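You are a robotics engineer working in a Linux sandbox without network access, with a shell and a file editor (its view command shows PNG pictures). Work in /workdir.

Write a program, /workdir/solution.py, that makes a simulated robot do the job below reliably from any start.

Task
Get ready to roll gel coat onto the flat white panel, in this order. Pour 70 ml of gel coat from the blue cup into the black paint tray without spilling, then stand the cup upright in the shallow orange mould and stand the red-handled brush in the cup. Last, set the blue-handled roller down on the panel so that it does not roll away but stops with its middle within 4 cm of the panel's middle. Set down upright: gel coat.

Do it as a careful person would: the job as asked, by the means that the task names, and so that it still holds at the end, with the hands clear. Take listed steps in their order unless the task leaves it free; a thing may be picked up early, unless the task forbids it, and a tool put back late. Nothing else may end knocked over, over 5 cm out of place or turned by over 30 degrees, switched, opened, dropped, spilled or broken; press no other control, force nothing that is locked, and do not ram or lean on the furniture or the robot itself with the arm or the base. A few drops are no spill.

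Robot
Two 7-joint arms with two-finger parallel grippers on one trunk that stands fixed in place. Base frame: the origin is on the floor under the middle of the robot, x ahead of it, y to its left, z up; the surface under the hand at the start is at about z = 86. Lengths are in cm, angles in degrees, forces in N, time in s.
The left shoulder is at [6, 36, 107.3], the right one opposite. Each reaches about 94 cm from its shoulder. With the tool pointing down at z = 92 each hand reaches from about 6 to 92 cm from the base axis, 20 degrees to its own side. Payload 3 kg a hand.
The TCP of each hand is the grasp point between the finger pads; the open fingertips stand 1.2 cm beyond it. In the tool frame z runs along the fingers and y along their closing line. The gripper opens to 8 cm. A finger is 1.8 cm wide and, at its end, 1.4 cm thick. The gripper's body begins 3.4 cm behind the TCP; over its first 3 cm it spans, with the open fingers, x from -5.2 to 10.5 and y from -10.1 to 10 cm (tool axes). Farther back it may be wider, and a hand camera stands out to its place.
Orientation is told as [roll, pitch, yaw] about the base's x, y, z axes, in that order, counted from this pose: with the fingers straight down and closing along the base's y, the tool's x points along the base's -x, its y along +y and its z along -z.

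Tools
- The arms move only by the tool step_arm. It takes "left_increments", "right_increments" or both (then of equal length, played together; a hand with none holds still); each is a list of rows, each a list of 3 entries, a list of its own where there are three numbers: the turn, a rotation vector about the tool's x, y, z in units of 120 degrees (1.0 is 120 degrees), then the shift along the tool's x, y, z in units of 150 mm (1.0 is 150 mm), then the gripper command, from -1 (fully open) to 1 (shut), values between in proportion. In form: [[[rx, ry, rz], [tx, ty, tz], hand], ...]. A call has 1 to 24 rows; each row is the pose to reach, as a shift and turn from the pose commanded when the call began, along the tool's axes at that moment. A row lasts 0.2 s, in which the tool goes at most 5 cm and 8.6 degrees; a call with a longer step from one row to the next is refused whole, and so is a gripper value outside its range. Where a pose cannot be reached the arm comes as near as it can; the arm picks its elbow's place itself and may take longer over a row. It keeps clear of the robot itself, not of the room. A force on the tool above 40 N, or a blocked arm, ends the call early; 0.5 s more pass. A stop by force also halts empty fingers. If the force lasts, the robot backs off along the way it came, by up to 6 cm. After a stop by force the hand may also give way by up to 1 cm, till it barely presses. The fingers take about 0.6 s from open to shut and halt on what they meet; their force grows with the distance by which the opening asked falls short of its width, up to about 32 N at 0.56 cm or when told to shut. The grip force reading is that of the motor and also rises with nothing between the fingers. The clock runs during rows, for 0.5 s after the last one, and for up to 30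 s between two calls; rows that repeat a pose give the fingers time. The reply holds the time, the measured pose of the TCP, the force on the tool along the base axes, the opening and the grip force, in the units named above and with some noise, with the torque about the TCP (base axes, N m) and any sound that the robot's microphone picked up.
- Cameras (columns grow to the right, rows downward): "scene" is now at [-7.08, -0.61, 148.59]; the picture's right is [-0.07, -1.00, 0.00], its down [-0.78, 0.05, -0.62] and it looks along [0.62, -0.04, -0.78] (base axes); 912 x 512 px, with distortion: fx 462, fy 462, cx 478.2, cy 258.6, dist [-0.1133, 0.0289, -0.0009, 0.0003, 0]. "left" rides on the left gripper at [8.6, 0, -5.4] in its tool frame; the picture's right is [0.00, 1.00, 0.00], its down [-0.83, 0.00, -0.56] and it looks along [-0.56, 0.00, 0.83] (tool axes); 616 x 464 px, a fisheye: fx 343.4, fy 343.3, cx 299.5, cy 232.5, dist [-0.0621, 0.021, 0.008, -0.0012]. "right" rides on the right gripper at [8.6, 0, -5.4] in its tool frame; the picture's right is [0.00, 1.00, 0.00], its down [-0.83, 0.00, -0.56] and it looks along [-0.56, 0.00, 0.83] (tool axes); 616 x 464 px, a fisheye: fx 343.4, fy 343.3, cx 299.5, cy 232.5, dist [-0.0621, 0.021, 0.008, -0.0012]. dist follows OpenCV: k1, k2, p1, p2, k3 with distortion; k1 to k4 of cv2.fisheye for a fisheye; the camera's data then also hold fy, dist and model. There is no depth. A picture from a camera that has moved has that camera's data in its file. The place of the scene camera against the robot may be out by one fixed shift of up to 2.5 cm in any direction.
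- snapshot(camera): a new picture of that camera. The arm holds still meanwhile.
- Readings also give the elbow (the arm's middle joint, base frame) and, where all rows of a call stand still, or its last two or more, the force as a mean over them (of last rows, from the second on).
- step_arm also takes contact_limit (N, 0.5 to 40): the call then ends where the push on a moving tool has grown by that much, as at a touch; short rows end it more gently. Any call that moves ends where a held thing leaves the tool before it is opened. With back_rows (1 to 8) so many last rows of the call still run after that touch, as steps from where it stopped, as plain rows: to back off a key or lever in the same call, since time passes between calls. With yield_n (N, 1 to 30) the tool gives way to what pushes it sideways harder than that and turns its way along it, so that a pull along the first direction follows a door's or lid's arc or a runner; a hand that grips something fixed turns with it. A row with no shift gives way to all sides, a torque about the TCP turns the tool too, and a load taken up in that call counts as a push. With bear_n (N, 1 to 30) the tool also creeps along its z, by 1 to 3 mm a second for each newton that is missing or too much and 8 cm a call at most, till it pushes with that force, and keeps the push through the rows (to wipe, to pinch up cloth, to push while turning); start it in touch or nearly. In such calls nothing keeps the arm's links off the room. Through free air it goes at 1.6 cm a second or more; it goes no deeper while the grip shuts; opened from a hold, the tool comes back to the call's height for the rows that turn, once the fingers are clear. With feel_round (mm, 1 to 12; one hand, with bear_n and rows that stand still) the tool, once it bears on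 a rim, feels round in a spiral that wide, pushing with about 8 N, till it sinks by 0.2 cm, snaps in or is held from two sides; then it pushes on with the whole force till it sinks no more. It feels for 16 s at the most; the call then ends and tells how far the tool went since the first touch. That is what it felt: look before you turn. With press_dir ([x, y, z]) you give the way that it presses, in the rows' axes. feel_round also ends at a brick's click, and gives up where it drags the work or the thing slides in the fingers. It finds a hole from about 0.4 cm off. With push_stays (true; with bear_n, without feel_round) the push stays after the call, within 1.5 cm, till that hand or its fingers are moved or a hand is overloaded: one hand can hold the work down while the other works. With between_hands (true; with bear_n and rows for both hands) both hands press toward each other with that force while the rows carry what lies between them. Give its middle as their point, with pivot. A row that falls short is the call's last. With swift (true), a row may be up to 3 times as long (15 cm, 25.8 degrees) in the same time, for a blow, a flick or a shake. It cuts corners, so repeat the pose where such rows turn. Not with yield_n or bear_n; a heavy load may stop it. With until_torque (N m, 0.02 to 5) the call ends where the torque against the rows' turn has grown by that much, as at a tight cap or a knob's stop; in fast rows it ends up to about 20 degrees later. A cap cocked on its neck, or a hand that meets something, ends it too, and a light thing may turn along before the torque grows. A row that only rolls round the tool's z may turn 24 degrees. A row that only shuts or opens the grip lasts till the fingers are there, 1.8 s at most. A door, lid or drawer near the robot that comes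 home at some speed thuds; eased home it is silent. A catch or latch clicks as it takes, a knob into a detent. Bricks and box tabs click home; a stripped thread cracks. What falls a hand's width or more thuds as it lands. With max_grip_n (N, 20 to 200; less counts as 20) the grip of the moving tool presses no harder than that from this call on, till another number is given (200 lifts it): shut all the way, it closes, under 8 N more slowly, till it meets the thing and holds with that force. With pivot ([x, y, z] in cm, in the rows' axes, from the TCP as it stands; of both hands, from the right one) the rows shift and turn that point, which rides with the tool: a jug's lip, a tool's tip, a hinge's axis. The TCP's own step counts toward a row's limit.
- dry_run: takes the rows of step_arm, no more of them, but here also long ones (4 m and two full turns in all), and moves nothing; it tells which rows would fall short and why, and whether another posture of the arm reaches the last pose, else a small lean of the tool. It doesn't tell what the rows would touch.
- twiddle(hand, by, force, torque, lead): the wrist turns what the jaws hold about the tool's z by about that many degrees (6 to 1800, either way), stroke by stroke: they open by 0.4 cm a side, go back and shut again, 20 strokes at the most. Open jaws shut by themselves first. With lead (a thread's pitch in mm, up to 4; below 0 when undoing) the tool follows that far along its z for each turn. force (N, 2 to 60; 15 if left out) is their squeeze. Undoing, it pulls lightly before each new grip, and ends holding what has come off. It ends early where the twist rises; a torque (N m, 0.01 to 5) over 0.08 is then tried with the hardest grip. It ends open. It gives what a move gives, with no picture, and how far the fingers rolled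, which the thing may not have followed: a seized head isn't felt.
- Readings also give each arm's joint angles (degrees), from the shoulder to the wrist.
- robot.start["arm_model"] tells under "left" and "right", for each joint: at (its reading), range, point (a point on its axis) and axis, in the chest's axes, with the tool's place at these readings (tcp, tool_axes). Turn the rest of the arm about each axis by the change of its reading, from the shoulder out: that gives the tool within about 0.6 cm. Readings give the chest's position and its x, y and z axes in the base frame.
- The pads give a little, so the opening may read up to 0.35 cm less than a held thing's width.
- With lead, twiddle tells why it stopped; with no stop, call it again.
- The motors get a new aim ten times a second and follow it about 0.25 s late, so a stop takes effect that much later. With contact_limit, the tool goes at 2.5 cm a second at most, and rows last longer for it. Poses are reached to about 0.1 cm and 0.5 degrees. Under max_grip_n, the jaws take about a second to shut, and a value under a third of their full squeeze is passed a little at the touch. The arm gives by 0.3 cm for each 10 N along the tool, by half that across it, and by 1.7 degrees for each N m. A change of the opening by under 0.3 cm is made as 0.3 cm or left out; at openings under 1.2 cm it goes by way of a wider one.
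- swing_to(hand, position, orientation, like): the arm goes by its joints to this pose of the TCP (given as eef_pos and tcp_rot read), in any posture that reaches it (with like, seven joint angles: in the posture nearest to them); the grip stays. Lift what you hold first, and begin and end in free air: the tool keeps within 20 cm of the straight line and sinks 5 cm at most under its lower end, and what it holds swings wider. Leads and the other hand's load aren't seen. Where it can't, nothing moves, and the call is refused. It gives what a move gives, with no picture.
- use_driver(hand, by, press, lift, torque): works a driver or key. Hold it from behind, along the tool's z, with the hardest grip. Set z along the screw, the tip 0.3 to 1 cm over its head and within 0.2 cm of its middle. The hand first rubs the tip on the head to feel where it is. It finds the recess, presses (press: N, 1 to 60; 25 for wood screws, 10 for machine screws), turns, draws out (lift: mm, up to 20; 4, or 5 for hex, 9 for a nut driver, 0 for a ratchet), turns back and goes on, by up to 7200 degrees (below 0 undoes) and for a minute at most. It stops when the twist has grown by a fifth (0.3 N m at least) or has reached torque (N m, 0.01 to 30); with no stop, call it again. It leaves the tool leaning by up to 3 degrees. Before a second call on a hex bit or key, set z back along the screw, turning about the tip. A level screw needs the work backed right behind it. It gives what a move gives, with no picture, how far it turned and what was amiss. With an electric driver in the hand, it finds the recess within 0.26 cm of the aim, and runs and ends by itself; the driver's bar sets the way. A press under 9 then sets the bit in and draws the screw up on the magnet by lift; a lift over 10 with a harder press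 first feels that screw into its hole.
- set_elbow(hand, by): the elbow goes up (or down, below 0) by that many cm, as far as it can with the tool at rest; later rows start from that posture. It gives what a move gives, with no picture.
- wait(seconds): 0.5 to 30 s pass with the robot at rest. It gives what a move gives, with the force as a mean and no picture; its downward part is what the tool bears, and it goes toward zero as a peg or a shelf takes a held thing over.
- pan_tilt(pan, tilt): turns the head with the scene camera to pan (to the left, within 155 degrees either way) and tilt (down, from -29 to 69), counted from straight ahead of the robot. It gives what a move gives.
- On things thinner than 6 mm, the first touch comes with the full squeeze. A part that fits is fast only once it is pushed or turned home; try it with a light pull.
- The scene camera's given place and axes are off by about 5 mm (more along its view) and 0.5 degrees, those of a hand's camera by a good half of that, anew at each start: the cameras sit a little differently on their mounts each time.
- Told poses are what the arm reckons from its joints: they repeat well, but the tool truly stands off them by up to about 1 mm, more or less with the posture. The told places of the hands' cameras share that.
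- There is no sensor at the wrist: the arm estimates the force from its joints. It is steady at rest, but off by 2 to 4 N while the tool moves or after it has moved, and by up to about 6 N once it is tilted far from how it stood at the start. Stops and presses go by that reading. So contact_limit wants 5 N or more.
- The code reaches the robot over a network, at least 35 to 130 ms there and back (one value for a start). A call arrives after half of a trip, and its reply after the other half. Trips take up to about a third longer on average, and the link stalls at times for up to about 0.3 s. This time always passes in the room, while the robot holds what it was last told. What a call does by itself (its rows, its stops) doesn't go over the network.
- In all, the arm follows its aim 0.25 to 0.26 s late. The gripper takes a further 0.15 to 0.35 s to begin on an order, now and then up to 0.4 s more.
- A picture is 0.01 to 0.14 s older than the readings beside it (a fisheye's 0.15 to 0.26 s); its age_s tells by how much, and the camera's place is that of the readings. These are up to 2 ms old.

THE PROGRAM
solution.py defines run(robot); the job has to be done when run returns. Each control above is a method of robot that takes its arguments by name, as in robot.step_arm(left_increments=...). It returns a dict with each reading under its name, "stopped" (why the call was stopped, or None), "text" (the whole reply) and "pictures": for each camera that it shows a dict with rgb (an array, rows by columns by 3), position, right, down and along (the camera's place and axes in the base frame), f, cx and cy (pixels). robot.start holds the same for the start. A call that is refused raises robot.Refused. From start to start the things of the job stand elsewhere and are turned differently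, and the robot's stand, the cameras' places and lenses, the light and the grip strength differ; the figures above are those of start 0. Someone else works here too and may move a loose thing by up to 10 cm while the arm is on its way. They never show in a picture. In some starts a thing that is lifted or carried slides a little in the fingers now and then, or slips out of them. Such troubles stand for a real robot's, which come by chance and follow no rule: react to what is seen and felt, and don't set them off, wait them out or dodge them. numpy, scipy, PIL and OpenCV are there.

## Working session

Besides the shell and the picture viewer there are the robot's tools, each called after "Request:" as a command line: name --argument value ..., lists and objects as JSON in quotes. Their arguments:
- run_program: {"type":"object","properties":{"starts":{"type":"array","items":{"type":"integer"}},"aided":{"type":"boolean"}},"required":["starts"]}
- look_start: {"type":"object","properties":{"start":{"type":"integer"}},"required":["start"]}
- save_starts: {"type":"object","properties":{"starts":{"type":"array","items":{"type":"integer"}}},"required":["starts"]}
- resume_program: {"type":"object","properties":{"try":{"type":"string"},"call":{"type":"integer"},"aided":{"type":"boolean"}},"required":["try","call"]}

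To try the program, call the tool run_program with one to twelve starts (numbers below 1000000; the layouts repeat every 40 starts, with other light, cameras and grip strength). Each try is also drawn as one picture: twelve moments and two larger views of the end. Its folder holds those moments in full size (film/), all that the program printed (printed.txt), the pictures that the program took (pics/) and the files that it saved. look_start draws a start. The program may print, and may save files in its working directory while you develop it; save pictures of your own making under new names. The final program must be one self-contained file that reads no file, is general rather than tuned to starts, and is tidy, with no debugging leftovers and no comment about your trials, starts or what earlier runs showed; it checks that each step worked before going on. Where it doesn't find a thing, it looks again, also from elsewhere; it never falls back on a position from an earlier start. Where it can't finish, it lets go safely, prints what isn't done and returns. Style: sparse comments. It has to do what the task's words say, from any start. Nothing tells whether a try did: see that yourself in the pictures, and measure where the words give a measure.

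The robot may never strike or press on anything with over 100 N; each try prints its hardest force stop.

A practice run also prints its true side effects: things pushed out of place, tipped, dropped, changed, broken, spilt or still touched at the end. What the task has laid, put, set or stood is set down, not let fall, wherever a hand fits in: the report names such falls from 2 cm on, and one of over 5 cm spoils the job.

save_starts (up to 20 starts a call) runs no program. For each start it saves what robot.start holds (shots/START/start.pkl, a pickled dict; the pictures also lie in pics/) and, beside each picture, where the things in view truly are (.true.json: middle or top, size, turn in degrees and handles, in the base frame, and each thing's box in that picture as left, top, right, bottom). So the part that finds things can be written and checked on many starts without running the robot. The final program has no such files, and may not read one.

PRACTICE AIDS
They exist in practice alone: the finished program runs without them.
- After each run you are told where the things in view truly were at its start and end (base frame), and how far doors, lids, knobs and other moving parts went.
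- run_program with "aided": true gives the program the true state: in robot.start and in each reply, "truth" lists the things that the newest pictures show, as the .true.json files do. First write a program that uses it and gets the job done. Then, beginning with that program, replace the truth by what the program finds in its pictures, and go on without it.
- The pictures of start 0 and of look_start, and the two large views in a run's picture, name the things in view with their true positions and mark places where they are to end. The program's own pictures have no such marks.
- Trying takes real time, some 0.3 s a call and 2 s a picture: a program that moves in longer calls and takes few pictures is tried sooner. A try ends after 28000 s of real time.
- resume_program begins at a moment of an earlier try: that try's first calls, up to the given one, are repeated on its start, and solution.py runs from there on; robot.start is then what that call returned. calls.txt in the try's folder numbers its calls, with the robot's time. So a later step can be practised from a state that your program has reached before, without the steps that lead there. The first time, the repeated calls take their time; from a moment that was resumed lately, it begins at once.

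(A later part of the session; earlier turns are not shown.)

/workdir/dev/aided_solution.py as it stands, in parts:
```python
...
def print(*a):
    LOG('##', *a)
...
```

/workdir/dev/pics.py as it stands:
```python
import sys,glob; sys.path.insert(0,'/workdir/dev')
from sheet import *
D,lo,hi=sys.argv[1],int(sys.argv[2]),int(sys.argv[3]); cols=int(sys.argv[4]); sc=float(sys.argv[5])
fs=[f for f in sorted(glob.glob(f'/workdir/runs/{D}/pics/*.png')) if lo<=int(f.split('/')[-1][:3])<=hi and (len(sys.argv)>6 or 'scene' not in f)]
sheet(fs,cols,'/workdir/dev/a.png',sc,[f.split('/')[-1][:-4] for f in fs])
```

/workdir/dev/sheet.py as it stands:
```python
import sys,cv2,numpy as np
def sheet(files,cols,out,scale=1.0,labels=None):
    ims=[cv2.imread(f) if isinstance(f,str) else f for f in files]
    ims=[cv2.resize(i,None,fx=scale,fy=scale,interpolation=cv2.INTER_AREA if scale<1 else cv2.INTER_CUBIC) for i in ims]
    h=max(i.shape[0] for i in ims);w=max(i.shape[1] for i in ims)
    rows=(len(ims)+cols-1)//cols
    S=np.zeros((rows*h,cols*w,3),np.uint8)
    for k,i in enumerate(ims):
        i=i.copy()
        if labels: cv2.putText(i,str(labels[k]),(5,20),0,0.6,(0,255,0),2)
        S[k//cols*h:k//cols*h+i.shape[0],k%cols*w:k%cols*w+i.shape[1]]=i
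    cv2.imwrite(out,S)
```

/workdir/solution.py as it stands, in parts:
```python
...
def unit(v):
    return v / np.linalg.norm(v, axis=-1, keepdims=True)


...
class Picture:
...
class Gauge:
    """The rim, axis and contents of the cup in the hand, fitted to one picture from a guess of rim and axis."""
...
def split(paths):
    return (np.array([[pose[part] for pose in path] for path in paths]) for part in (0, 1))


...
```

View /workdir/dev/a.png

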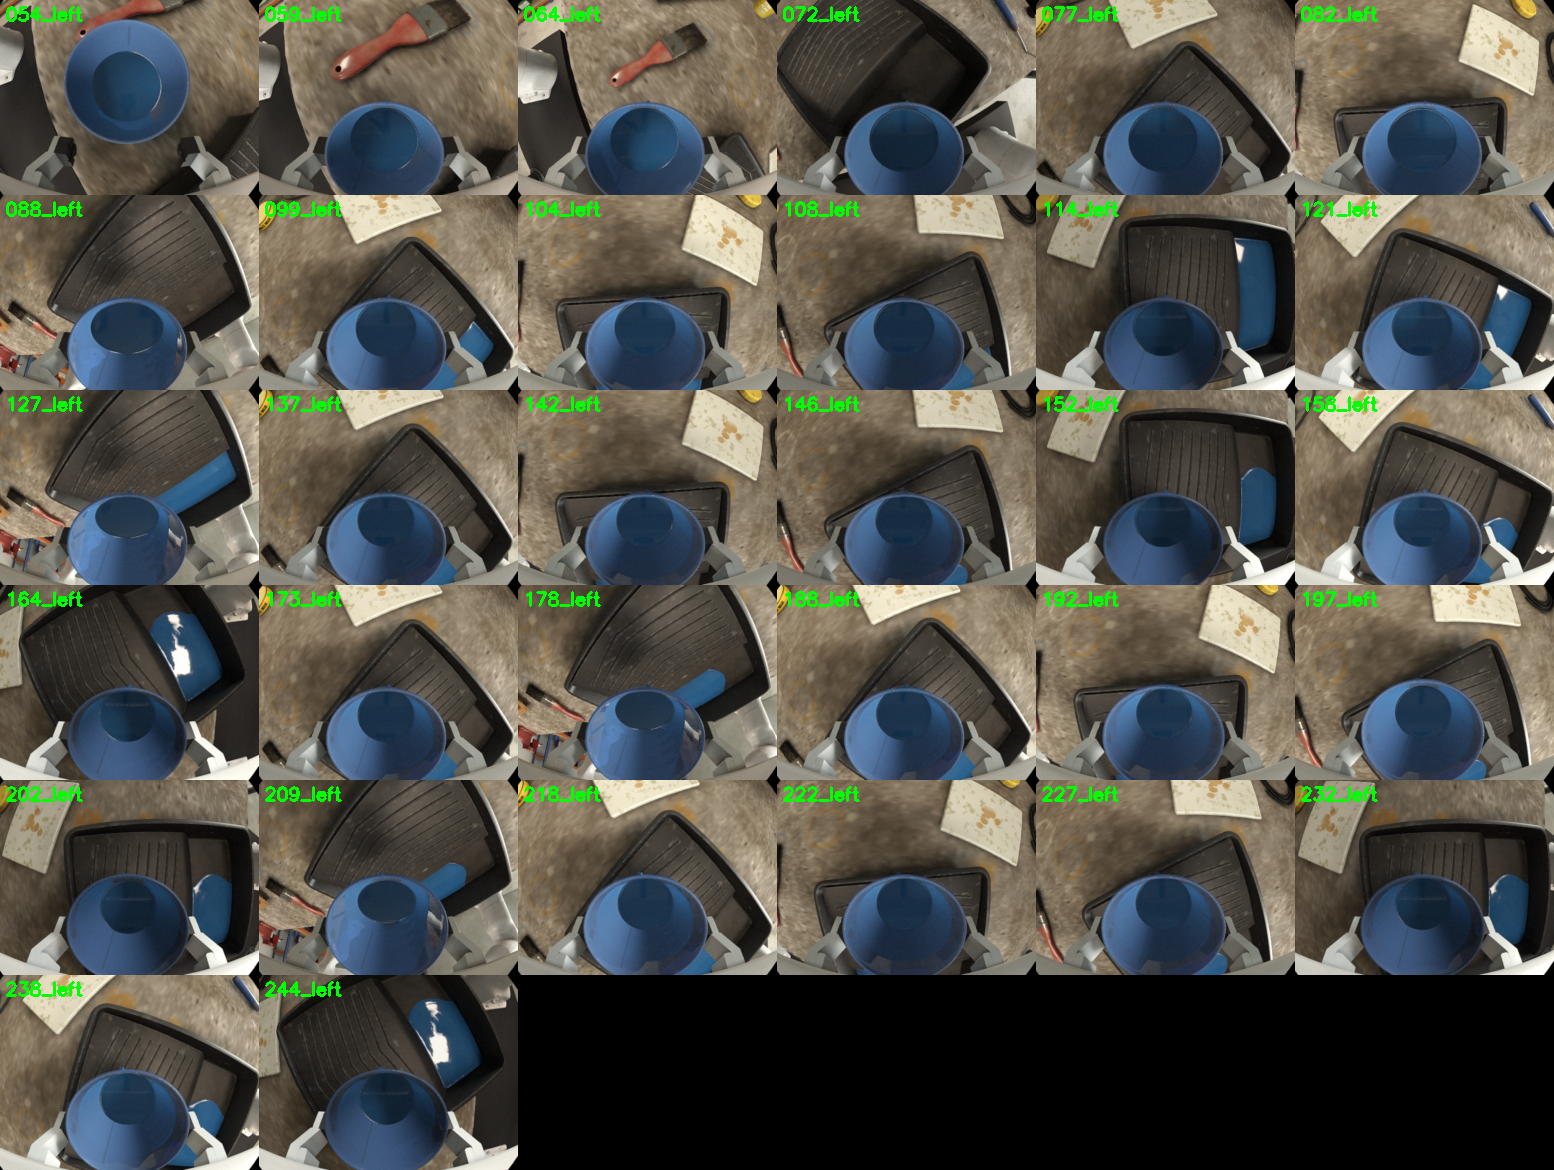

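```bash
cd /workdir; cat > dev/remeasure.py <<'E'
import sys,glob,json; sys.path.insert(0,'/workdir')
import numpy as np, cv2
from PIL import Image
import solution as S
def load(f):
    d=json.load(open(f[:-4]+'.json')); d['rgb']=np.array(Image.open(f).convert('RGB')); return d
run=sys.argv[1]; lo,hi=int(sys.argv[2]),int(sys.argv[3])
rel=None
for f in sorted(glob.glob(f'/workdir/runs/{run}/pics/*.png')):
    n=int(f.split('/')[-1][:3])
    if 'scene' in f or not lo<=n<=hi: continue
    d=load(f); P=S.Picture(d)
    C=np.array([d['right'],d['down'],d['along']])
    if d['along'][2]>-0.97: continue
    best=None
    for r in ([rel] if rel is not None else [])+[(np.array([0,y,z]),np.array([0,0,-1.])) for y,z in ((3.6,8),(4,8.5),(3.2,8))]:
        try: g=S.Gauge(P,P.p+r[0]@C,S.unit(r[1]@C))
        except Exception as e: continue
        if best is None or g.support*g.found>best.support*best.found: best=g
        if g.sure: break
    g=best
    if g is None: continue
    if g.sure: rel=(C@(g.rim-P.p),C@g.axis)
    print(n,f'{g.amount:6.1f} sup {g.support:3d} sure {int(g.sure)} rim',np.round(C@(g.rim-P.p),2),'tilt',round(float(np.degrees(np.arccos(g.axis[2]))),1))
E
python3 dev/remeasure.py 042_start36 59 264; grep -n "LOW_LEAD\|AMOUNT\|self.lead" solution.py
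```

```text
59  132.5 sup 128 sure 1 rim [-0.05  3.82  7.46] tilt 0.4
64  133.8 sup 163 sure 1 rim [0.06 3.84 7.45] tilt 0.3
72  133.6 sup 158 sure 1 rim [0.08 3.83 7.43] tilt 0.3
77  134.2 sup 124 sure 1 rim [0.08 3.84 7.43] tilt 0.5
82  135.1 sup 156 sure 1 rim [0.07 3.84 7.44] tilt 0.2
99   92.4 sup 126 sure 1 rim [0.08 3.88 7.42] tilt 4.1
104   93.1 sup 113 sure 1 rim [0.07 3.89 7.43] tilt 0.5
108   93.7 sup 103 sure 1 rim [0.08 3.89 7.42] tilt 0.5
114   92.7 sup 108 sure 1 rim [0.09 3.88 7.43] tilt 0.5
121   92.2 sup 121 sure 1 rim [0.09 3.88 7.43] tilt 0.1
137   72.9 sup 106 sure 1 rim [0.09 3.87 7.43] tilt 0.1
142   73.9 sup  92 sure 1 rim [0.07 3.88 7.43] tilt 0.9
146   74.3 sup  95 sure 1 rim [0.08 3.88 7.43] tilt 0.5
152   73.2 sup 111 sure 1 rim [0.09 3.87 7.44] tilt 0.4
158   72.7 sup 125 sure 1 rim [0.09 3.87 7.44] tilt 0.2
164   65.6 sup 120 sure 1 rim [0.06 3.85 7.45] tilt 1.6
173   72.7 sup 116 sure 1 rim [0.08 3.87 7.45] tilt 0.7
188   66.5 sup 114 sure 1 rim [0.08 3.85 7.45] tilt 0.6
192   66.9 sup 105 sure 1 rim [0.07 3.71 7.34] tilt 1.8
197   67.3 sup 135 sure 1 rim [0.09 3.43 7.31] tilt 1.7
202   66.3 sup 146 sure 1 rim [0.1  3.42 7.32] tilt 1.8
218   60.8 sup 122 sure 1 rim [0.1  3.45 7.25] tilt 2.5
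222   61.9 sup  96 sure 1 rim [0.09 3.45 7.25] tilt 2.2
227   62.3 sup  91 sure 1 rim [0.09 3.45 7.25] tilt 2.4
232   61.3 sup 107 sure 1 rim [0.1  3.44 7.26] tilt 2.4
238   60.6 sup 109 sure 1 rim [0.1  3.44 7.26] tilt 1.6
244   61.3 sup 107 sure 1 rim [0.1  3.43 7.27] tilt 2.4
252   60.7 sup 128 sure 1 rim [0.1  3.44 7.25] tilt 2.6
259   60.9 sup 119 sure 1 rim [0.09 3.43 7.28] tilt 1.7
261   61.0 sup 118 sure 1 rim [0.09 3.43 7.28] tilt 1.7
264  221.5 sup  20 sure 0 rim [0.08 3.43 7.27] tilt 3.2
956:AMOUNT = 70.0
960:LOW_LEAD = 1.6
1026:        self.filled, self.lead = None, LOW_LEAD
1103:            self.lead = LOW_LEAD
1166:        top = brim_tilt(keep) + self.lead
1185:        keep = self.filled - AMOUNT
1193:                self.lead = min(top - brim_tilt(amount), self.lead + 3) + (0.12 if amount < before - 1 else 0.5)
```

Request:
run_program --starts '[1145,2267,3393,4514,5661]' --aided false

```text
start 1145: the program ran to its end; ended at 456 s after 282 calls; force stops 0; side effects: none; picture: runs/043_start1145/film.png
truly, at the start (base frame, cm): gel coat cup middle [54.7, 14.7, 91.0], turned 84.0 degrees; paint tray middle [40.6, -11.3, 89.2], turned 164.0 degrees; mould top [54.5, 37.7, 86.6], turned -176.0 degrees; laminating brush middle [34.0, 20.0, 86.8], turned -90.0 degrees; resin roller middle [51.6, -53.2, 87.2], turned -173.0 degrees; fibreglass panel middle [72.0, -18.0, 86.6], turned 0.0 degrees; fume fan vanes middle [93.5, -7.1, 112.5], turned to 0.0 degrees (shut 0.0, open 180.0); hatch mould middle [54.5, 37.7, 87.3], turned -176.0 degrees; wax sponge middle [90.0, -26.5, 87.3]; fume fan middle [97.5, -8.1, 105.9], turned -105.0 degrees; fume fan speed dial middle [90.7, -6.3, 90.7], turned to 0.0 degrees (shut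 0.0, open 120.0); black cable middle [80.5, -44.9, 86.4]
truly, at the end (base frame, cm): gel coat cup middle [54.6, 37.9, 91.6], turned 110.0 degrees; paint tray middle [40.6, -11.3, 89.2], turned 164.0 degrees; mould top [54.5, 37.7, 86.6], turned -176.0 degrees; laminating brush middle [54.6, 37.9, 98.0], turned 87.0 degrees; resin roller middle [71.3, -16.0, 88.4], turned -55.0 degrees; fibreglass panel middle [72.0, -18.0, 86.6], turned 0.0 degrees; front carton flap middle [42.0, -95.3, 97.9], turned to 214.2 degrees (shut 0.0, open 190.0); left carton flap middle [64.1, -70.0, 99.0], turned to 200.2 degrees (shut 0.0, open 190.0); rubber mallet middle [38.0, -84.7, 88.6], turned -94.0 degrees
truly, parts that move: fume fan vanes turns from 0 (shut) to 180 (open) degrees: 0 at the start, 0 to 0 on the way, 0 at the end; fume fan speed dial turns from 0 (shut) to 120 (open) degrees: 0 at the start, 0 to 0 on the way, 0 at the end; vent cock turns from 0 (shut) to 90 (open) degrees: 0 at the start, 0 to 0 on the way, 0 at the end; vice jaw slides from 0 (shut) to 80 (open) mm: 0 at the start, 0 to 0 on the way, 0 at the end; left carton flap turns from 0 (shut) to 190 (open) degrees: 200.2 at the start, 200.2 to 200.2 on the way, 200.2 at the end; roller drum turns from 0 (shut) to 360 (open) degrees: 0.9 at the start, 0.9 to 7.9 on the way, 7.8 at the end; front carton flap turns from 0 (shut) to 190 (open) degrees: 214.2 at the start, 214.2 to 214.2 on the way, 214.2 at the end; resin scale tare button slides from 0 (shut) to 2 (open) mm: -0 at the start, -0 to -0 on the way, -0 at the end
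Poured 70 ml.
All done.

start 2267: the program ran to its end; ended at 382 s after 237 calls; force stops 0; side effects: none; picture: runs/043_start2267/film.png
truly, at the start (base frame, cm): gel coat cup middle [31.6, 6.3, 91.0], turned -132.0 degrees; paint tray middle [45.0, -20.0, 89.2], turned -90.0 degrees; mould top [61.5, 25.0, 86.6], turned -90.0 degrees; laminating brush middle [44.4, 22.5, 86.8], turned 103.0 degrees; resin roller middle [52.3, -58.5, 87.2], turned -17.0 degrees; fibreglass panel middle [72.0, -23.0, 86.6], turned 0.0 degrees; hatch mould middle [61.5, 25.0, 87.3], turned -90.0 degrees; mixing cup middle [81.5, 24.0, 91.0], turned -90.0 degrees; mixing cup middle [79.5, 34.0, 91.0], turned -90.0 degrees
truly, at the end (base frame, cm): gel coat cup middle [61.4, 24.7, 91.6], turned -133.0 degrees; paint tray middle [45.0, -20.0, 89.2], turned -90.0 degrees; mould top [61.5, 25.0, 86.6], turned -90.0 degrees; laminating brush middle [61.4, 24.5, 98.0], turned -87.0 degrees; resin roller middle [71.5, -21.3, 88.4], turned -53.0 degrees; fibreglass panel middle [72.0, -23.0, 86.6], turned 0.0 degrees; left carton flap middle [64.1, -75.0, 99.0], turned to 200.2 degrees (shut 0.0, open 190.0); front carton flap middle [42.0, -100.3, 97.9], turned to 214.2 degrees (shut 0.0, open 190.0)
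truly, parts that move: vent cock turns from 0 (shut) to 90 (open) degrees: 0 at the start, 0 to 0 on the way, 0 at the end; pump switch turns from 0 (shut) to 90 (open) degrees: 0 at the start, 0 to 0 on the way, 0 at the end; left carton flap turns from 0 (shut) to 190 (open) degrees: 200.2 at the start, 200.2 to 200.2 on the way, 200.2 at the end; roller drum turns from 0 (shut) to 360 (open) degrees: 0.9 at the start, -3.1 to 6.4 on the way, 6.4 at the end; front carton flap turns from 0 (shut) to 190 (open) degrees: 214.2 at the start, 214.2 to 214.2 on the way, 214.2 at the end; catalyst pump slides from 0 (shut) to 13 (open) mm: -0 at the start, -0 to -0 on the way, -0 at the end; resin scale tare button slides from 0 (shut) to 2 (open) mm: -0 at the start, -0 to -0 on the way, -0 at the end; fume fan vanes turns from 0 (shut) to 180 (open) degrees: 0 at the start, 0 to 0 on the way, 0 at the end
Poured 69 ml.
All done.

start 3393: the program ran to its end; ended at 491 s after 306 calls; force stops 0; side effects: none; picture: runs/043_start3393/film.png
truly, at the start (base frame, cm): gel coat cup middle [49.5, 22.2, 91.0], turned -88.0 degrees; paint tray middle [48.8, -18.3, 89.2], turned -78.0 degrees; mould top [66.5, 30.0, 86.6], turned -90.0 degrees; laminating brush middle [35.6, 28.5, 86.8], turned 128.0 degrees; resin roller middle [58.3, -58.0, 87.2], turned -95.0 degrees; fibreglass panel middle [76.5, -14.1, 86.6], turned 2.0 degrees; fume fan vanes middle [98.4, -7.1, 112.5], turned to 0.0 degrees (shut 0.0, open 180.0); hatch mould middle [66.5, 30.0, 87.3], turned -90.0 degrees; fume fan speed dial middle [95.7, -6.3, 90.7], turned to 0.0 degrees (shut 0.0, open 120.0)
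truly, at the end (base frame, cm): gel coat cup middle [66.7, 29.8, 91.6], turned -73.0 degrees; paint tray middle [48.8, -18.3, 89.2], turned -78.0 degrees; mould top [66.5, 30.0, 86.6], turned -90.0 degrees; laminating brush middle [66.7, 29.7, 98.0], turned 100.0 degrees; resin roller middle [76.1, -11.9, 88.4], turned -68.0 degrees; fibreglass panel middle [76.5, -14.1, 86.6], turned 2.0 degrees; front carton flap middle [47.0, -95.3, 97.9], turned to 214.2 degrees (shut 0.0, open 190.0)
truly, parts that move: fume fan vanes turns from 0 (shut) to 180 (open) degrees: 0 at the start, 0 to 0 on the way, 0 at the end; fume fan speed dial turns from 0 (shut) to 120 (open) degrees: 0 at the start, 0 to 0 on the way, 0 at the end; vice jaw slides from 0 (shut) to 80 (open) mm: 0 at the start, 0 to 0 on the way, 0 at the end; left carton flap turns from 0 (shut) to 190 (open) degrees: 200.2 at the start, 200.2 to 200.2 on the way, 200.2 at the end; roller drum turns from 0 (shut) to 360 (open) degrees: 0.9 at the start, -100.2 to 0.9 on the way, -97.6 at the end; front carton flap turns from 0 (shut) to 190 (open) degrees: 214.2 at the start, 214.2 to 214.2 on the way, 214.2 at the end; vent cock turns from 0 (shut) to 90 (open) degrees: 0 at the start, 0 to 0 on the way, 0 at the end; catalyst pump slides from 0 (shut) to 13 (open) mm: -0 at the start, -0 to -0 on the way, -0 at the end
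Poured 68 ml.
All done.

start 4514: the program ran to its end; ended at 561 s after 346 calls; force stops 0; side effects: none; picture: runs/043_start4514/film.png
truly, at the start (base frame, cm): gel coat cup middle [46.2, 7.1, 91.0], turned -29.0 degrees; paint tray middle [47.3, -19.0, 89.2], turned -11.0 degrees; mould top [66.5, 25.0, 86.6], turned -90.0 degrees; laminating brush middle [34.0, 32.4, 86.8], turned -118.0 degrees; resin roller middle [51.2, -58.3, 87.2], turned -27.0 degrees; fibreglass panel middle [77.0, -23.0, 86.6], turned 0.0 degrees; hatch mould middle [66.5, 25.0, 87.3], turned -90.0 degrees
truly, at the end (base frame, cm): gel coat cup middle [66.3, 24.6, 91.6], turned -47.0 degrees; paint tray middle [47.3, -19.0, 89.2], turned -11.0 degrees; mould top [66.5, 25.0, 86.6], turned -90.0 degrees; laminating brush middle [66.4, 24.5, 98.0], turned -70.0 degrees; resin roller middle [75.4, -24.3, 88.4], turned 56.0 degrees; fibreglass panel middle [77.0, -23.0, 86.6], turned 0.0 degrees; vice jaw middle [30.0, 82.0, 93.0], slid to 0.0 (shut 0.0, open 8.0)
truly, parts that move: vent cock turns from 0 (shut) to 90 (open) degrees: 0 at the start, 0 to 0 on the way, 0 at the end; vice jaw slides from 0 (shut) to 80 (open) mm: 0 at the start, 0 to 0 on the way, 0 at the end; left carton flap turns from 0 (shut) to 190 (open) degrees: 200.2 at the start, 200.2 to 200.2 on the way, 200.2 at the end; roller drum turns from 0 (shut) to 360 (open) degrees: 0.9 at the start, 0.9 to 170.2 on the way, 170.2 at the end; pump switch turns from 0 (shut) to 90 (open) degrees: 0 at the start, 0 to 0 on the way, 0 at the end; catalyst pump slides from 0 (shut) to 13 (open) mm: -0 at the start, -0 to -0 on the way, -0 at the end; resin scale tare button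 slides from 0 (shut) to 2 (open) mm: -0 at the start, -0 to -0 on the way, -0 at the end; fume fan speed dial turns from 0 (shut) to 120 (open) degrees: 0 at the start, 0 to 0 on the way, 0 at the end
Poured 69 ml.
All done.

start 5661: the program ran to its end; ended at 497 s after 306 calls; force stops 0; side effects: none; picture: runs/043_start5661/film.png
truly, at the start (base frame, cm): gel coat cup middle [43.4, 17.9, 91.0], turned 12.0 degrees; paint tray middle [40.5, -11.0, 89.2], turned 3.0 degrees; mould top [61.5, 30.0, 86.6], turned -90.0 degrees; laminating brush middle [36.3, 36.6, 86.8], turned 136.0 degrees; resin roller middle [54.5, -47.0, 87.2], turned -112.0 degrees; fibreglass panel middle [72.8, 1.8, 86.6], turned 170.0 degrees; hatch mould middle [61.5, 30.0, 87.3], turned -90.0 degrees; fume fan vanes middle [93.5, -7.1, 112.5], turned to 0.0 degrees (shut 0.0, open 180.0); mixing cup middle [79.5, 39.0, 91.0], turned -90.0 degrees; resin jug middle [78.3, 53.0, 93.2], turned 100.0 degrees; mixing cup middle [81.5, 29.0, 91.0], turned -90.0 degrees; fume fan speed dial middle [90.7, -6.3, 90.7], turned to 0.0 degrees (shut 0.0, open 120.0); wax sponge middle [90.0, -26.5, 87.3]; fume fan middle [97.5, -8.1, 105.9], turned -105.0 degrees
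truly, at the end (base frame, cm): gel coat cup middle [61.7, 29.7, 91.6], turned 29.0 degrees; paint tray middle [40.5, -11.0, 89.2], turned 3.0 degrees; mould top [61.5, 30.0, 86.6], turned -90.0 degrees; laminating brush middle [61.7, 29.6, 98.0], turned -81.0 degrees; resin roller middle [71.0, 0.8, 88.4], turned 45.0 degrees; fibreglass panel middle [72.8, 1.8, 86.6], turned 170.0 degrees; front carton flap middle [42.0, -95.3, 97.9], turned to 214.2 degrees (shut 0.0, open 190.0); left carton flap middle [64.1, -70.0, 99.0], turned to 200.2 degrees (shut 0.0, open 190.0); rubber mallet middle [38.0, -84.7, 88.6], turned -94.0 degrees
truly, parts that move: fume fan vanes turns from 0 (shut) to 180 (open) degrees: 0 at the start, 0 to 0 on the way, 0 at the end; fume fan speed dial turns from 0 (shut) to 120 (open) degrees: 0 at the start, 0 to 0 on the way, 0 at the end; left carton flap turns from 0 (shut) to 190 (open) degrees: 200.2 at the start, 200.2 to 200.2 on the way, 200.2 at the end; roller drum turns from 0 (shut) to 360 (open) degrees: 0.9 at the start, 0.6 to 81.5 on the way, 78.5 at the end; front carton flap turns from 0 (shut) to 190 (open) degrees: 214.2 at the start, 214.2 to 214.2 on the way, 214.2 at the end; vent cock turns from 0 (shut) to 90 (open) degrees: 0 at the start, 0 to 0 on the way, 0 at the end; pump switch turns from 0 (shut) to 90 (open) degrees: 0 at the start, 0 to 0 on the way, 0 at the end; resin scale tare button slides from 0 (shut) to 2 (open) mm: -0 at the start, -0 to -0 on the way, -0 at the end
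Poured 72 ml.
All done.
```

```bash
cd /workdir; for s in 35 37 38 39; do echo "== $s"; python3 dev/remeasure.py 042_start$s 30 260 2>/dev/null | awk '$6==1 && $4>95 {printf "%s:%s ", $1,$2}'; echo; done
```

```text
== 35
60:134.1 65:133.8 73:134.1 78:133.8 83:135.9 87:134.9 105:74.6 110:76.3 114:76.2 132:66.9 136:69.1 141:68.6 156:64.7 162:67.2 166:66.4 171:65.0 175:65.2 179:64.8 184:65.4 190:65.4 192:65.4 195:64.7 
== 37
62:134.5 67:134.7 73:134.4 78:134.4 83:134.5 101:71.2 106:71.0 124:65.3 128:65.2 134:65.6 136:65.4 140:64.8 
== 38
69:133.9 74:134.2 82:134.2 87:134.3 92:134.2 109:71.7 113:71.7 129:68.0 134:67.6 149:64.1 154:64.4 162:64.8 164:64.8 167:63.7 
== 39
59:133.9 64:134.3 71:133.9 76:136.2 81:133.1 85:133.7 91:136.2 95:137.5 100:136.0 118:75.4 123:72.3 127:65.7 132:74.5 136:75.8 141:74.6 145:75.8 161:67.2 166:64.8 170:64.4 176:67.3 180:67.8 185:66.5 190:66.1 192:65.8 196:65.0 
```

```bash
cd /workdir; for s in 1145 2267 3393 4514 5661; do echo "== $s"; python3 dev/remeasure.py 043_start$s 30 260 2>/dev/null | awk '$6==1 && $4>95 {printf "%s:%s ", $1,$2}'; echo; done
python3 - <<'E'
from PIL import Image
import glob
ims=[]
for s in (1145,2267,3393,4514,5661):
    im=Image.open(f'runs/043_start{s}/film.png')
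    ims.append(im.crop((0,200,1280,590)).resize((960,292)))
    ims.append(Image.open(sorted(glob.glob(f'runs/043_start{s}/film/*.png'))[-1]).resize((520,292)))
W=Image.new('RGB',(1480,292*5))
for i in range(5):
    W.paste(ims[2*i],(0,292*i)); W.paste(ims[2*i+1],(960,292*i))
W.save('dev/a.png')
E
```

```text
== 1145
59:134.7 64:135.2 70:133.8 75:133.9 80:134.4 85:134.0 102:74.0 107:74.5 111:73.7 128:66.0 132:66.5 148:64.2 152:64.3 157:63.9 161:64.1 169:63.9 172:63.8 
== 2267
61:134.0 66:134.8 74:134.1 78:134.1 84:134.5 101:75.6 106:75.4 122:65.7 126:65.8 132:66.5 134:66.5 138:65.7 
== 3393
60:133.9 65:134.8 72:133.9 77:134.1 82:134.7 100:74.2 105:75.5 122:65.2 126:66.9 131:65.1 135:65.3 140:65.8 147:66.4 149:66.4 152:65.6 
== 4514
61:134.9 112:134.9 123:135.4 127:135.9 132:134.2 136:133.6 153:67.2 162:67.1 177:64.9 186:64.1 192:65.2 194:65.2 197:64.0 
== 5661
62:134.4 67:135.1 74:134.0 79:134.9 84:134.1 101:67.7 106:66.1 110:62.9 115:68.5 119:68.8 124:68.4 140:63.2 145:62.5 150:62.7 152:62.7 156:62.1 
```

View /workdir/dev/a.png

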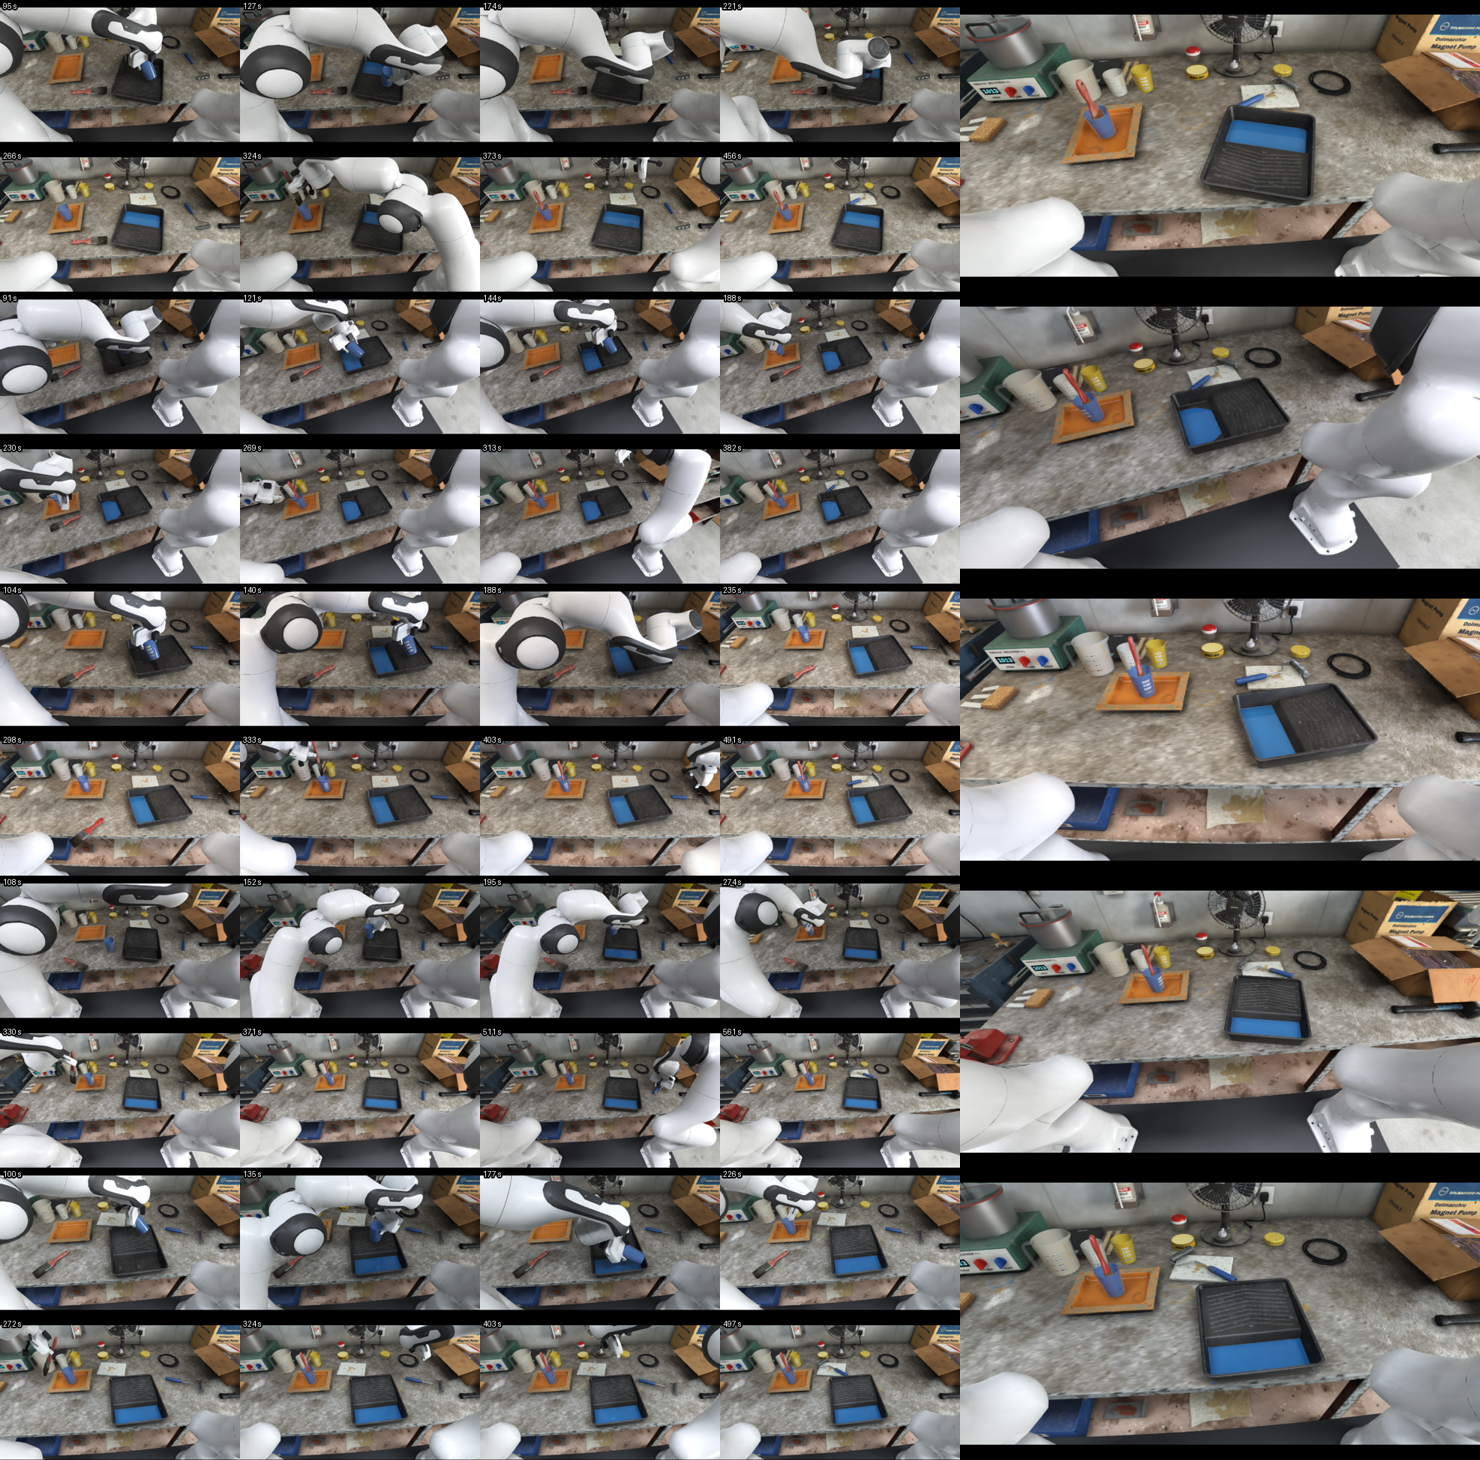

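```bash
cd /workdir; ls runs | wc -l; for d in $(ls -d runs/0[23]*_start* | awk 'NR%3==0' | head -40); do r=$(basename $d); a=$(timeout 100 python3 dev/remeasure.py $r 50 90 2>/dev/null | awk '$6==1 && $4>110 {print $2}' | head -3 | tr '\n' ' '); echo -n "$r: $a| "; done
```

```text
120
020_start49: 134.5 134.2 134.6 | 021_start21: 134.4 135.1 134.1 | 021_start24: 134.3 134.2 134.2 | 022_start24: 134.1 134.1 134.4 | 026_start22: 133.7 134.3 134.2 | 027_start42: 134.4 | 027_start46: 133.5 134.0 134.0 | 027_start51: 134.6 134.5 134.8 | 028_start42: | 031_start82: 133.9 | 033_start122: 134.0 135.9 134.7 | 034_start25: 135.1 135.3 133.5 | 034_start28: 133.9 133.9 134.2 | 035_start31: 134.6 134.8 133.6 | 035_start34: 134.5 134.7 | 038_start34: 134.5 134.6 134.4 | 
```

```bash
cd /workdir; ls runs/043_start4514/pics | grep png | tr '\n' ' '; echo; ls runs/043_start3393/pics | grep png | tr '\n' ' '; python3 dev/pics.py 043_start4514 50 420 9 0.28 all
```

```text
000_left.png 000_right.png 000_scene.png 011_scene.png 018_left.png 024_left.png 030_left.png 035_left.png 042_left.png 047_left.png 053_left.png 056_left.png 061_left.png 086_left.png 093_left.png 098_left.png 104_left.png 107_left.png 112_left.png 117_left.png 123_left.png 127_left.png 132_left.png 136_left.png 142_left.png 153_left.png 157_left.png 162_left.png 167_left.png 177_left.png 182_left.png 186_left.png 192_left.png 194_left.png 197_left.png 205_left.png 209_left.png 213_left.png 220_scene.png 227_left.png 230_left.png 247_left.png 248_scene.png 251_left.png 252_scene.png 259_left.png 269_scene.png 274_right.png 279_right.png 285_right.png 289_right.png 295_right.png 304_right.png 307_right.png 315_right.png 318_right.png 338_right.png 343_right.png 350_right.png 358_right.png 361_right.png 373_right.png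 383_right.png 
000_left.png 000_right.png 000_scene.png 009_scene.png 016_left.png 022_left.png 028_left.png 033_left.png 040_left.png 046_left.png 052_left.png 056_left.png 060_left.png 065_left.png 072_left.png 077_left.png 082_left.png 088_left.png 100_left.png 105_left.png 111_left.png 122_left.png 126_left.png 131_left.png 135_left.png 140_left.png 147_left.png 149_left.png 152_left.png 160_left.png 164_left.png 169_left.png 175_scene.png 183_left.png 187_left.png 210_left.png 214_left.png 220_scene.png 228_left.png 231_left.png 244_left.png 245_scene.png 248_left.png 249_scene.png 256_left.png 263_scene.png 267_right.png 272_right.png 277_right.png 282_right.png 288_right.png 298_right.png 301_right.png 311_right.png 314_right.png 326_right.png 335_right.png 
```

View /workdir/dev/a.png

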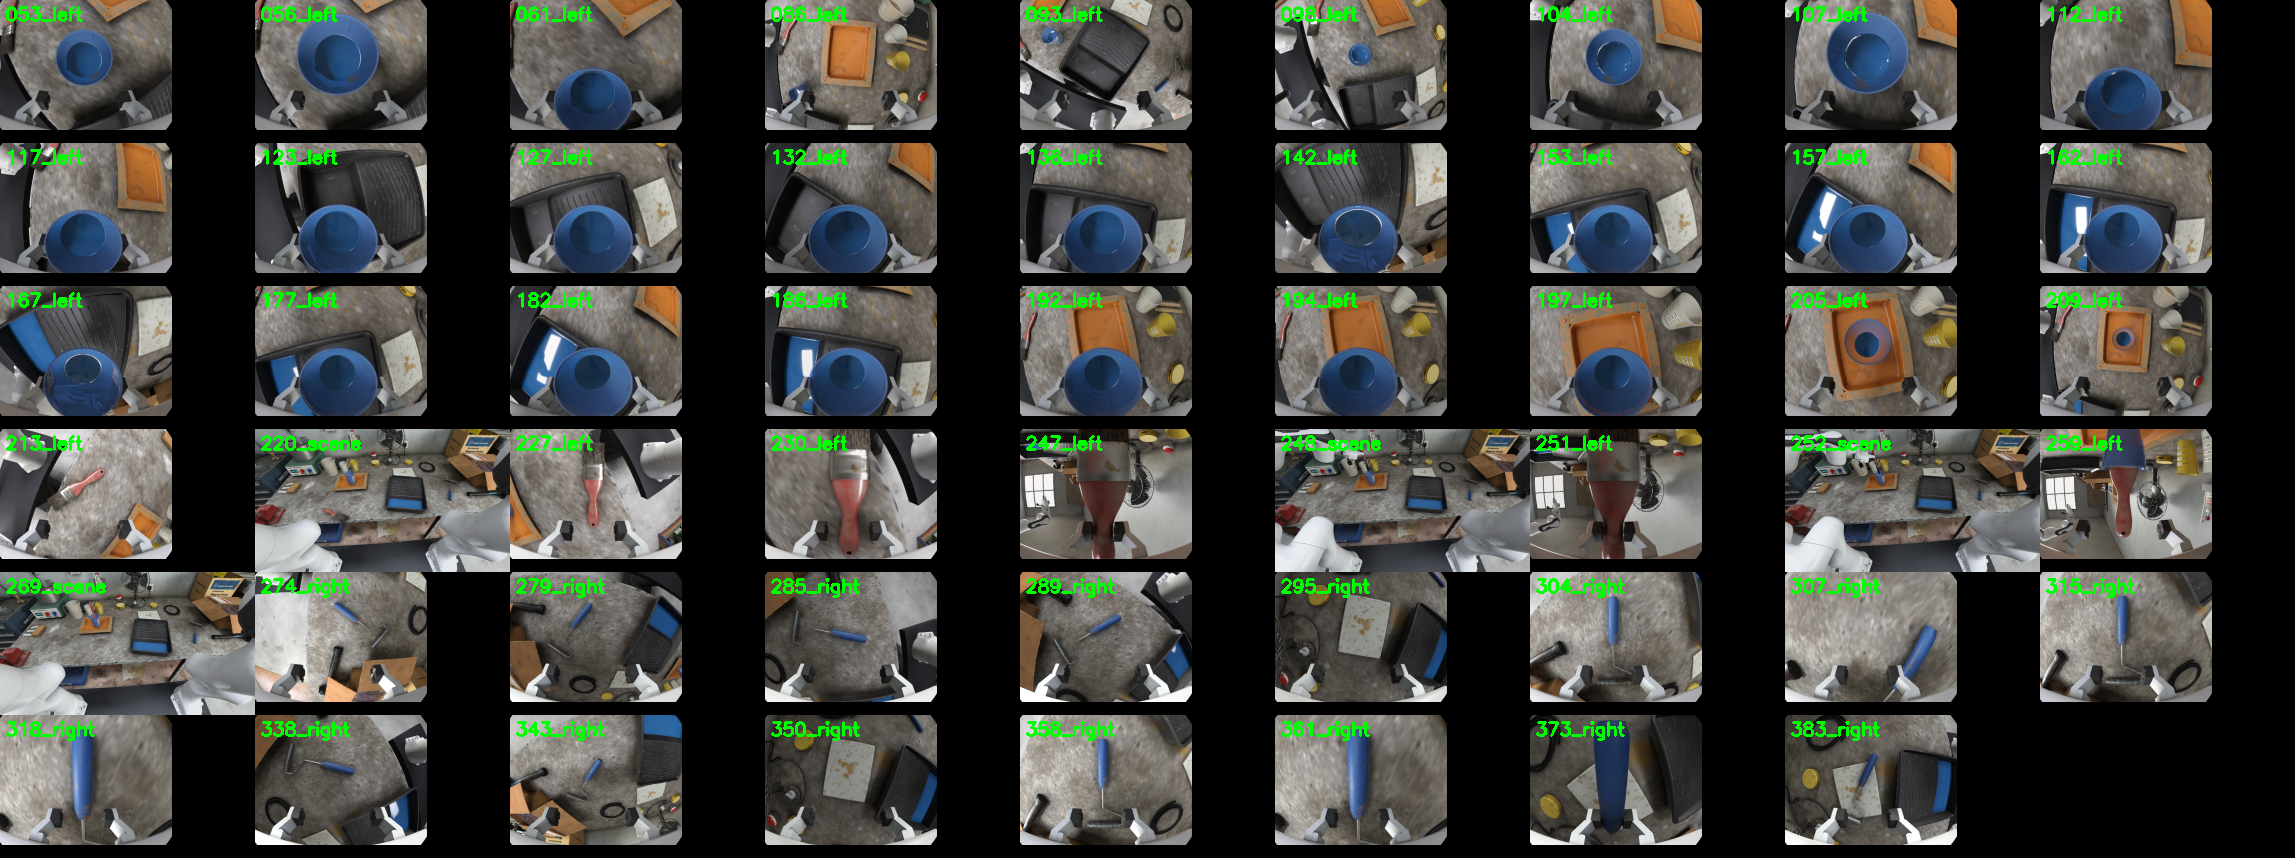

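```bash
cd /workdir; awk 'NF>4' runs/04[23]*/calls.txt | cut -c1-220 | head -30; echo; sed -n 52,70p runs/043_start4514/calls.txt | tr '\n' ';'; echo; sed -n 570,600p solution.py; sed -n 1029,1074p solution.py
```

```text
52 70.1 s step_arm;53 72.2 s step_arm;54 73.7 s wait;55 75.9 s step_arm;56 76.8 s step_arm;57 79.2 s step_arm;58 79.3 s dry_run;59 82.3 s step_arm;60 85.1 s step_arm;61 86.8 s swing_to;62 89.6 s step_arm;63 91.1 s wait;64 92.9 s step_arm;65 93.0 s dry_run;66 96.4 s step_arm;67 99.7 s step_arm;68 101.2 s swing_to;69 102.3 s wait;70 102.3 s snapshot;
        return np.asarray(places)[:, None] + np.concatenate([BODY, *self.held_parts()]) @ np.swapaxes(axes, 1, 2)

    def heed(self, reply):
        """Takes in the reply to a move; gives why the move was stopped, or None."""
        self.cell.state = reply
        if self.load and (self.width < 1.5 or 'left the tool' in (reply['stopped'] or '')):
            name, self.load = self.load.name, None
            raise Trouble(f'the {name} slipped out')
        return reply['stopped']

    def rows(self, poses):
        p, R, last, rows = self.p, self.R, np.zeros(3), []
        for place, axes in poses:
            short = Rot.from_matrix(R.T @ axes).as_rotvec(degrees=True)
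            last = min(short, short - 360 * unit(short + 1e-9), key=lambda v: np.linalg.norm(v - last))
            rows.append([(last / 120).tolist(), (R.T @ (place - p) / 15).tolist(), 1 - self.opening / 4])
        return {f'{self.side}_increments': rows}

    def play(self, poses, **options):
        """Runs through the poses; True if a touch that was asked for ended it early."""
        for i in range(0, len(poses), 22):
            part = poses[i:i + 22]
            stopped = self.heed(self.robot.step_arm(**self.rows(part), **options))
            if stopped and 'contact_limit' in options:
                return True
            if stopped:
                raise Trouble(stopped)
            if np.linalg.norm(self.p - part[-1][0]) > 1 or between(self.R, part[-1][1]) > 3:
                raise Short(f'the {self.side} arm fell short')
        return False

    def pick(self, name, arm, make_path, options, costs):
        """Takes a thing by the best option, looking again on the way in; False if the thing had been moved meanwhile."""
        cup = name == 'cup'
        if self.use(arm).mount is None:
            arm.calibrate(self.things[name])
        arm.set_jaws(8)
        option = options[arm.go([make_path(self.things[name], *option) for option in options], costs)]
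        if not cup:
            arm.set_jaws(option[4] + SLACK)
        for stage in (1, 2):
            if not self.follow(name, arm.look()):
                arm.rise(20)
                return False
            path = make_path(self.things[name], *option)
            if stage == 1:
                arm.move(*path[1], step=2)
        arm.move(path[2][0] + (path[1][0] - path[2][0]) * 0.9, path[2][1], step=1)
        if arm.move(*path[2], step=0.5, contact_limit=8) and np.linalg.norm(arm.p - path[2][0]) > 0.5:
            raise Trouble(f'the fingers met something at the {name}')
        if cup and not self.follow(name, arm.look(), 0.3):
            raise Trouble('the cup is not between the fingers')
        arm.set_jaws(0, max_grip_n=30 if cup else 200)
        if abs(arm.width - (7 if cup else option[4] + 0.1)) > 0.75:
            raise Trouble(f'the grip on the {name} is wrong')
        pose = self.things[name]
        point, axes = (pose[:3] + 10 * UP, tipped(option[0], 0)) if cup else (pose[:3] + UP, tipped(pose[3], 0))
        arm.load = Load(arm, name, point, axes, path[1][0] - path[2][0])
        arm.move(*path[3], step=1)
        if not cup:
            self.draw_out(arm, footprint(name, pose))
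        return True

    def draw_out(self, arm, span):
        """Moves a thing that has just been raised sideways till no carton's flap is over it or near."""
        cartons = np.reshape(self.cartons, (-1, 6))
        shifts = np.array([0 * UP] + [far * heading(az) for far in (4, 8, 12, 16) for az in range(0, 360, 30)])
        room = np.linalg.norm((span + shifts[:, None])[:, :, None, :2] - cartons[:, :2], axis=-1).min((1, 2), initial=9)
        if room[0] > 5:
            return
        paths = [[(arm.p + share * shift, arm.R) for share in (0.3, 0.65, 1)] for shift in shifts]
        clear = gap(span + shifts[:, None] + 3 * UP, self.boxes(arm.load.name)).min(1)
        costs = arm.rate(paths, arm.load.name, opening=arm.width) + 0.15 * np.linalg.norm(shifts, axis=1)
        shift = shifts[(costs + 3 * (7 - room).clip(0) + 20 * (1 - clear).clip(0)).argmin()]
        arm.load.home = arm.load.home[0] + shift, arm.load.home[1]
        arm.move(arm.p + shift, step=1.5)
```

```bash
cd /workdir; python3 - <<'E'
from PIL import Image, ImageDraw
import glob
runs=[f'042_start{s}' for s in (35,36,37,38,39)]+[f'043_start{s}' for s in (1145,2267,3393,5661)]
W=Image.new('RGB',(26*76,len(runs)*2*58))
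for i,r in enumerate(runs):
    fs=[f for f in sorted(glob.glob(f'runs/{r}/pics/*.png')) if 'scene' not in f and int(f.split('/')[-1][:3])>38]
    first=fs[:12]; last=fs[-26:]
    for j,row in enumerate((first,last)):
        for k,f in enumerate(row):
            W.paste(Image.open(f).resize((76,57)),(76*k,(2*i+j)*58))
    ImageDraw.Draw(W).text((76*12+8,2*i*58+20),r+' (first pictures | below: last pictures)',fill='yellow')
W.save('dev/a.png')
E
```

```text
(no output)
```

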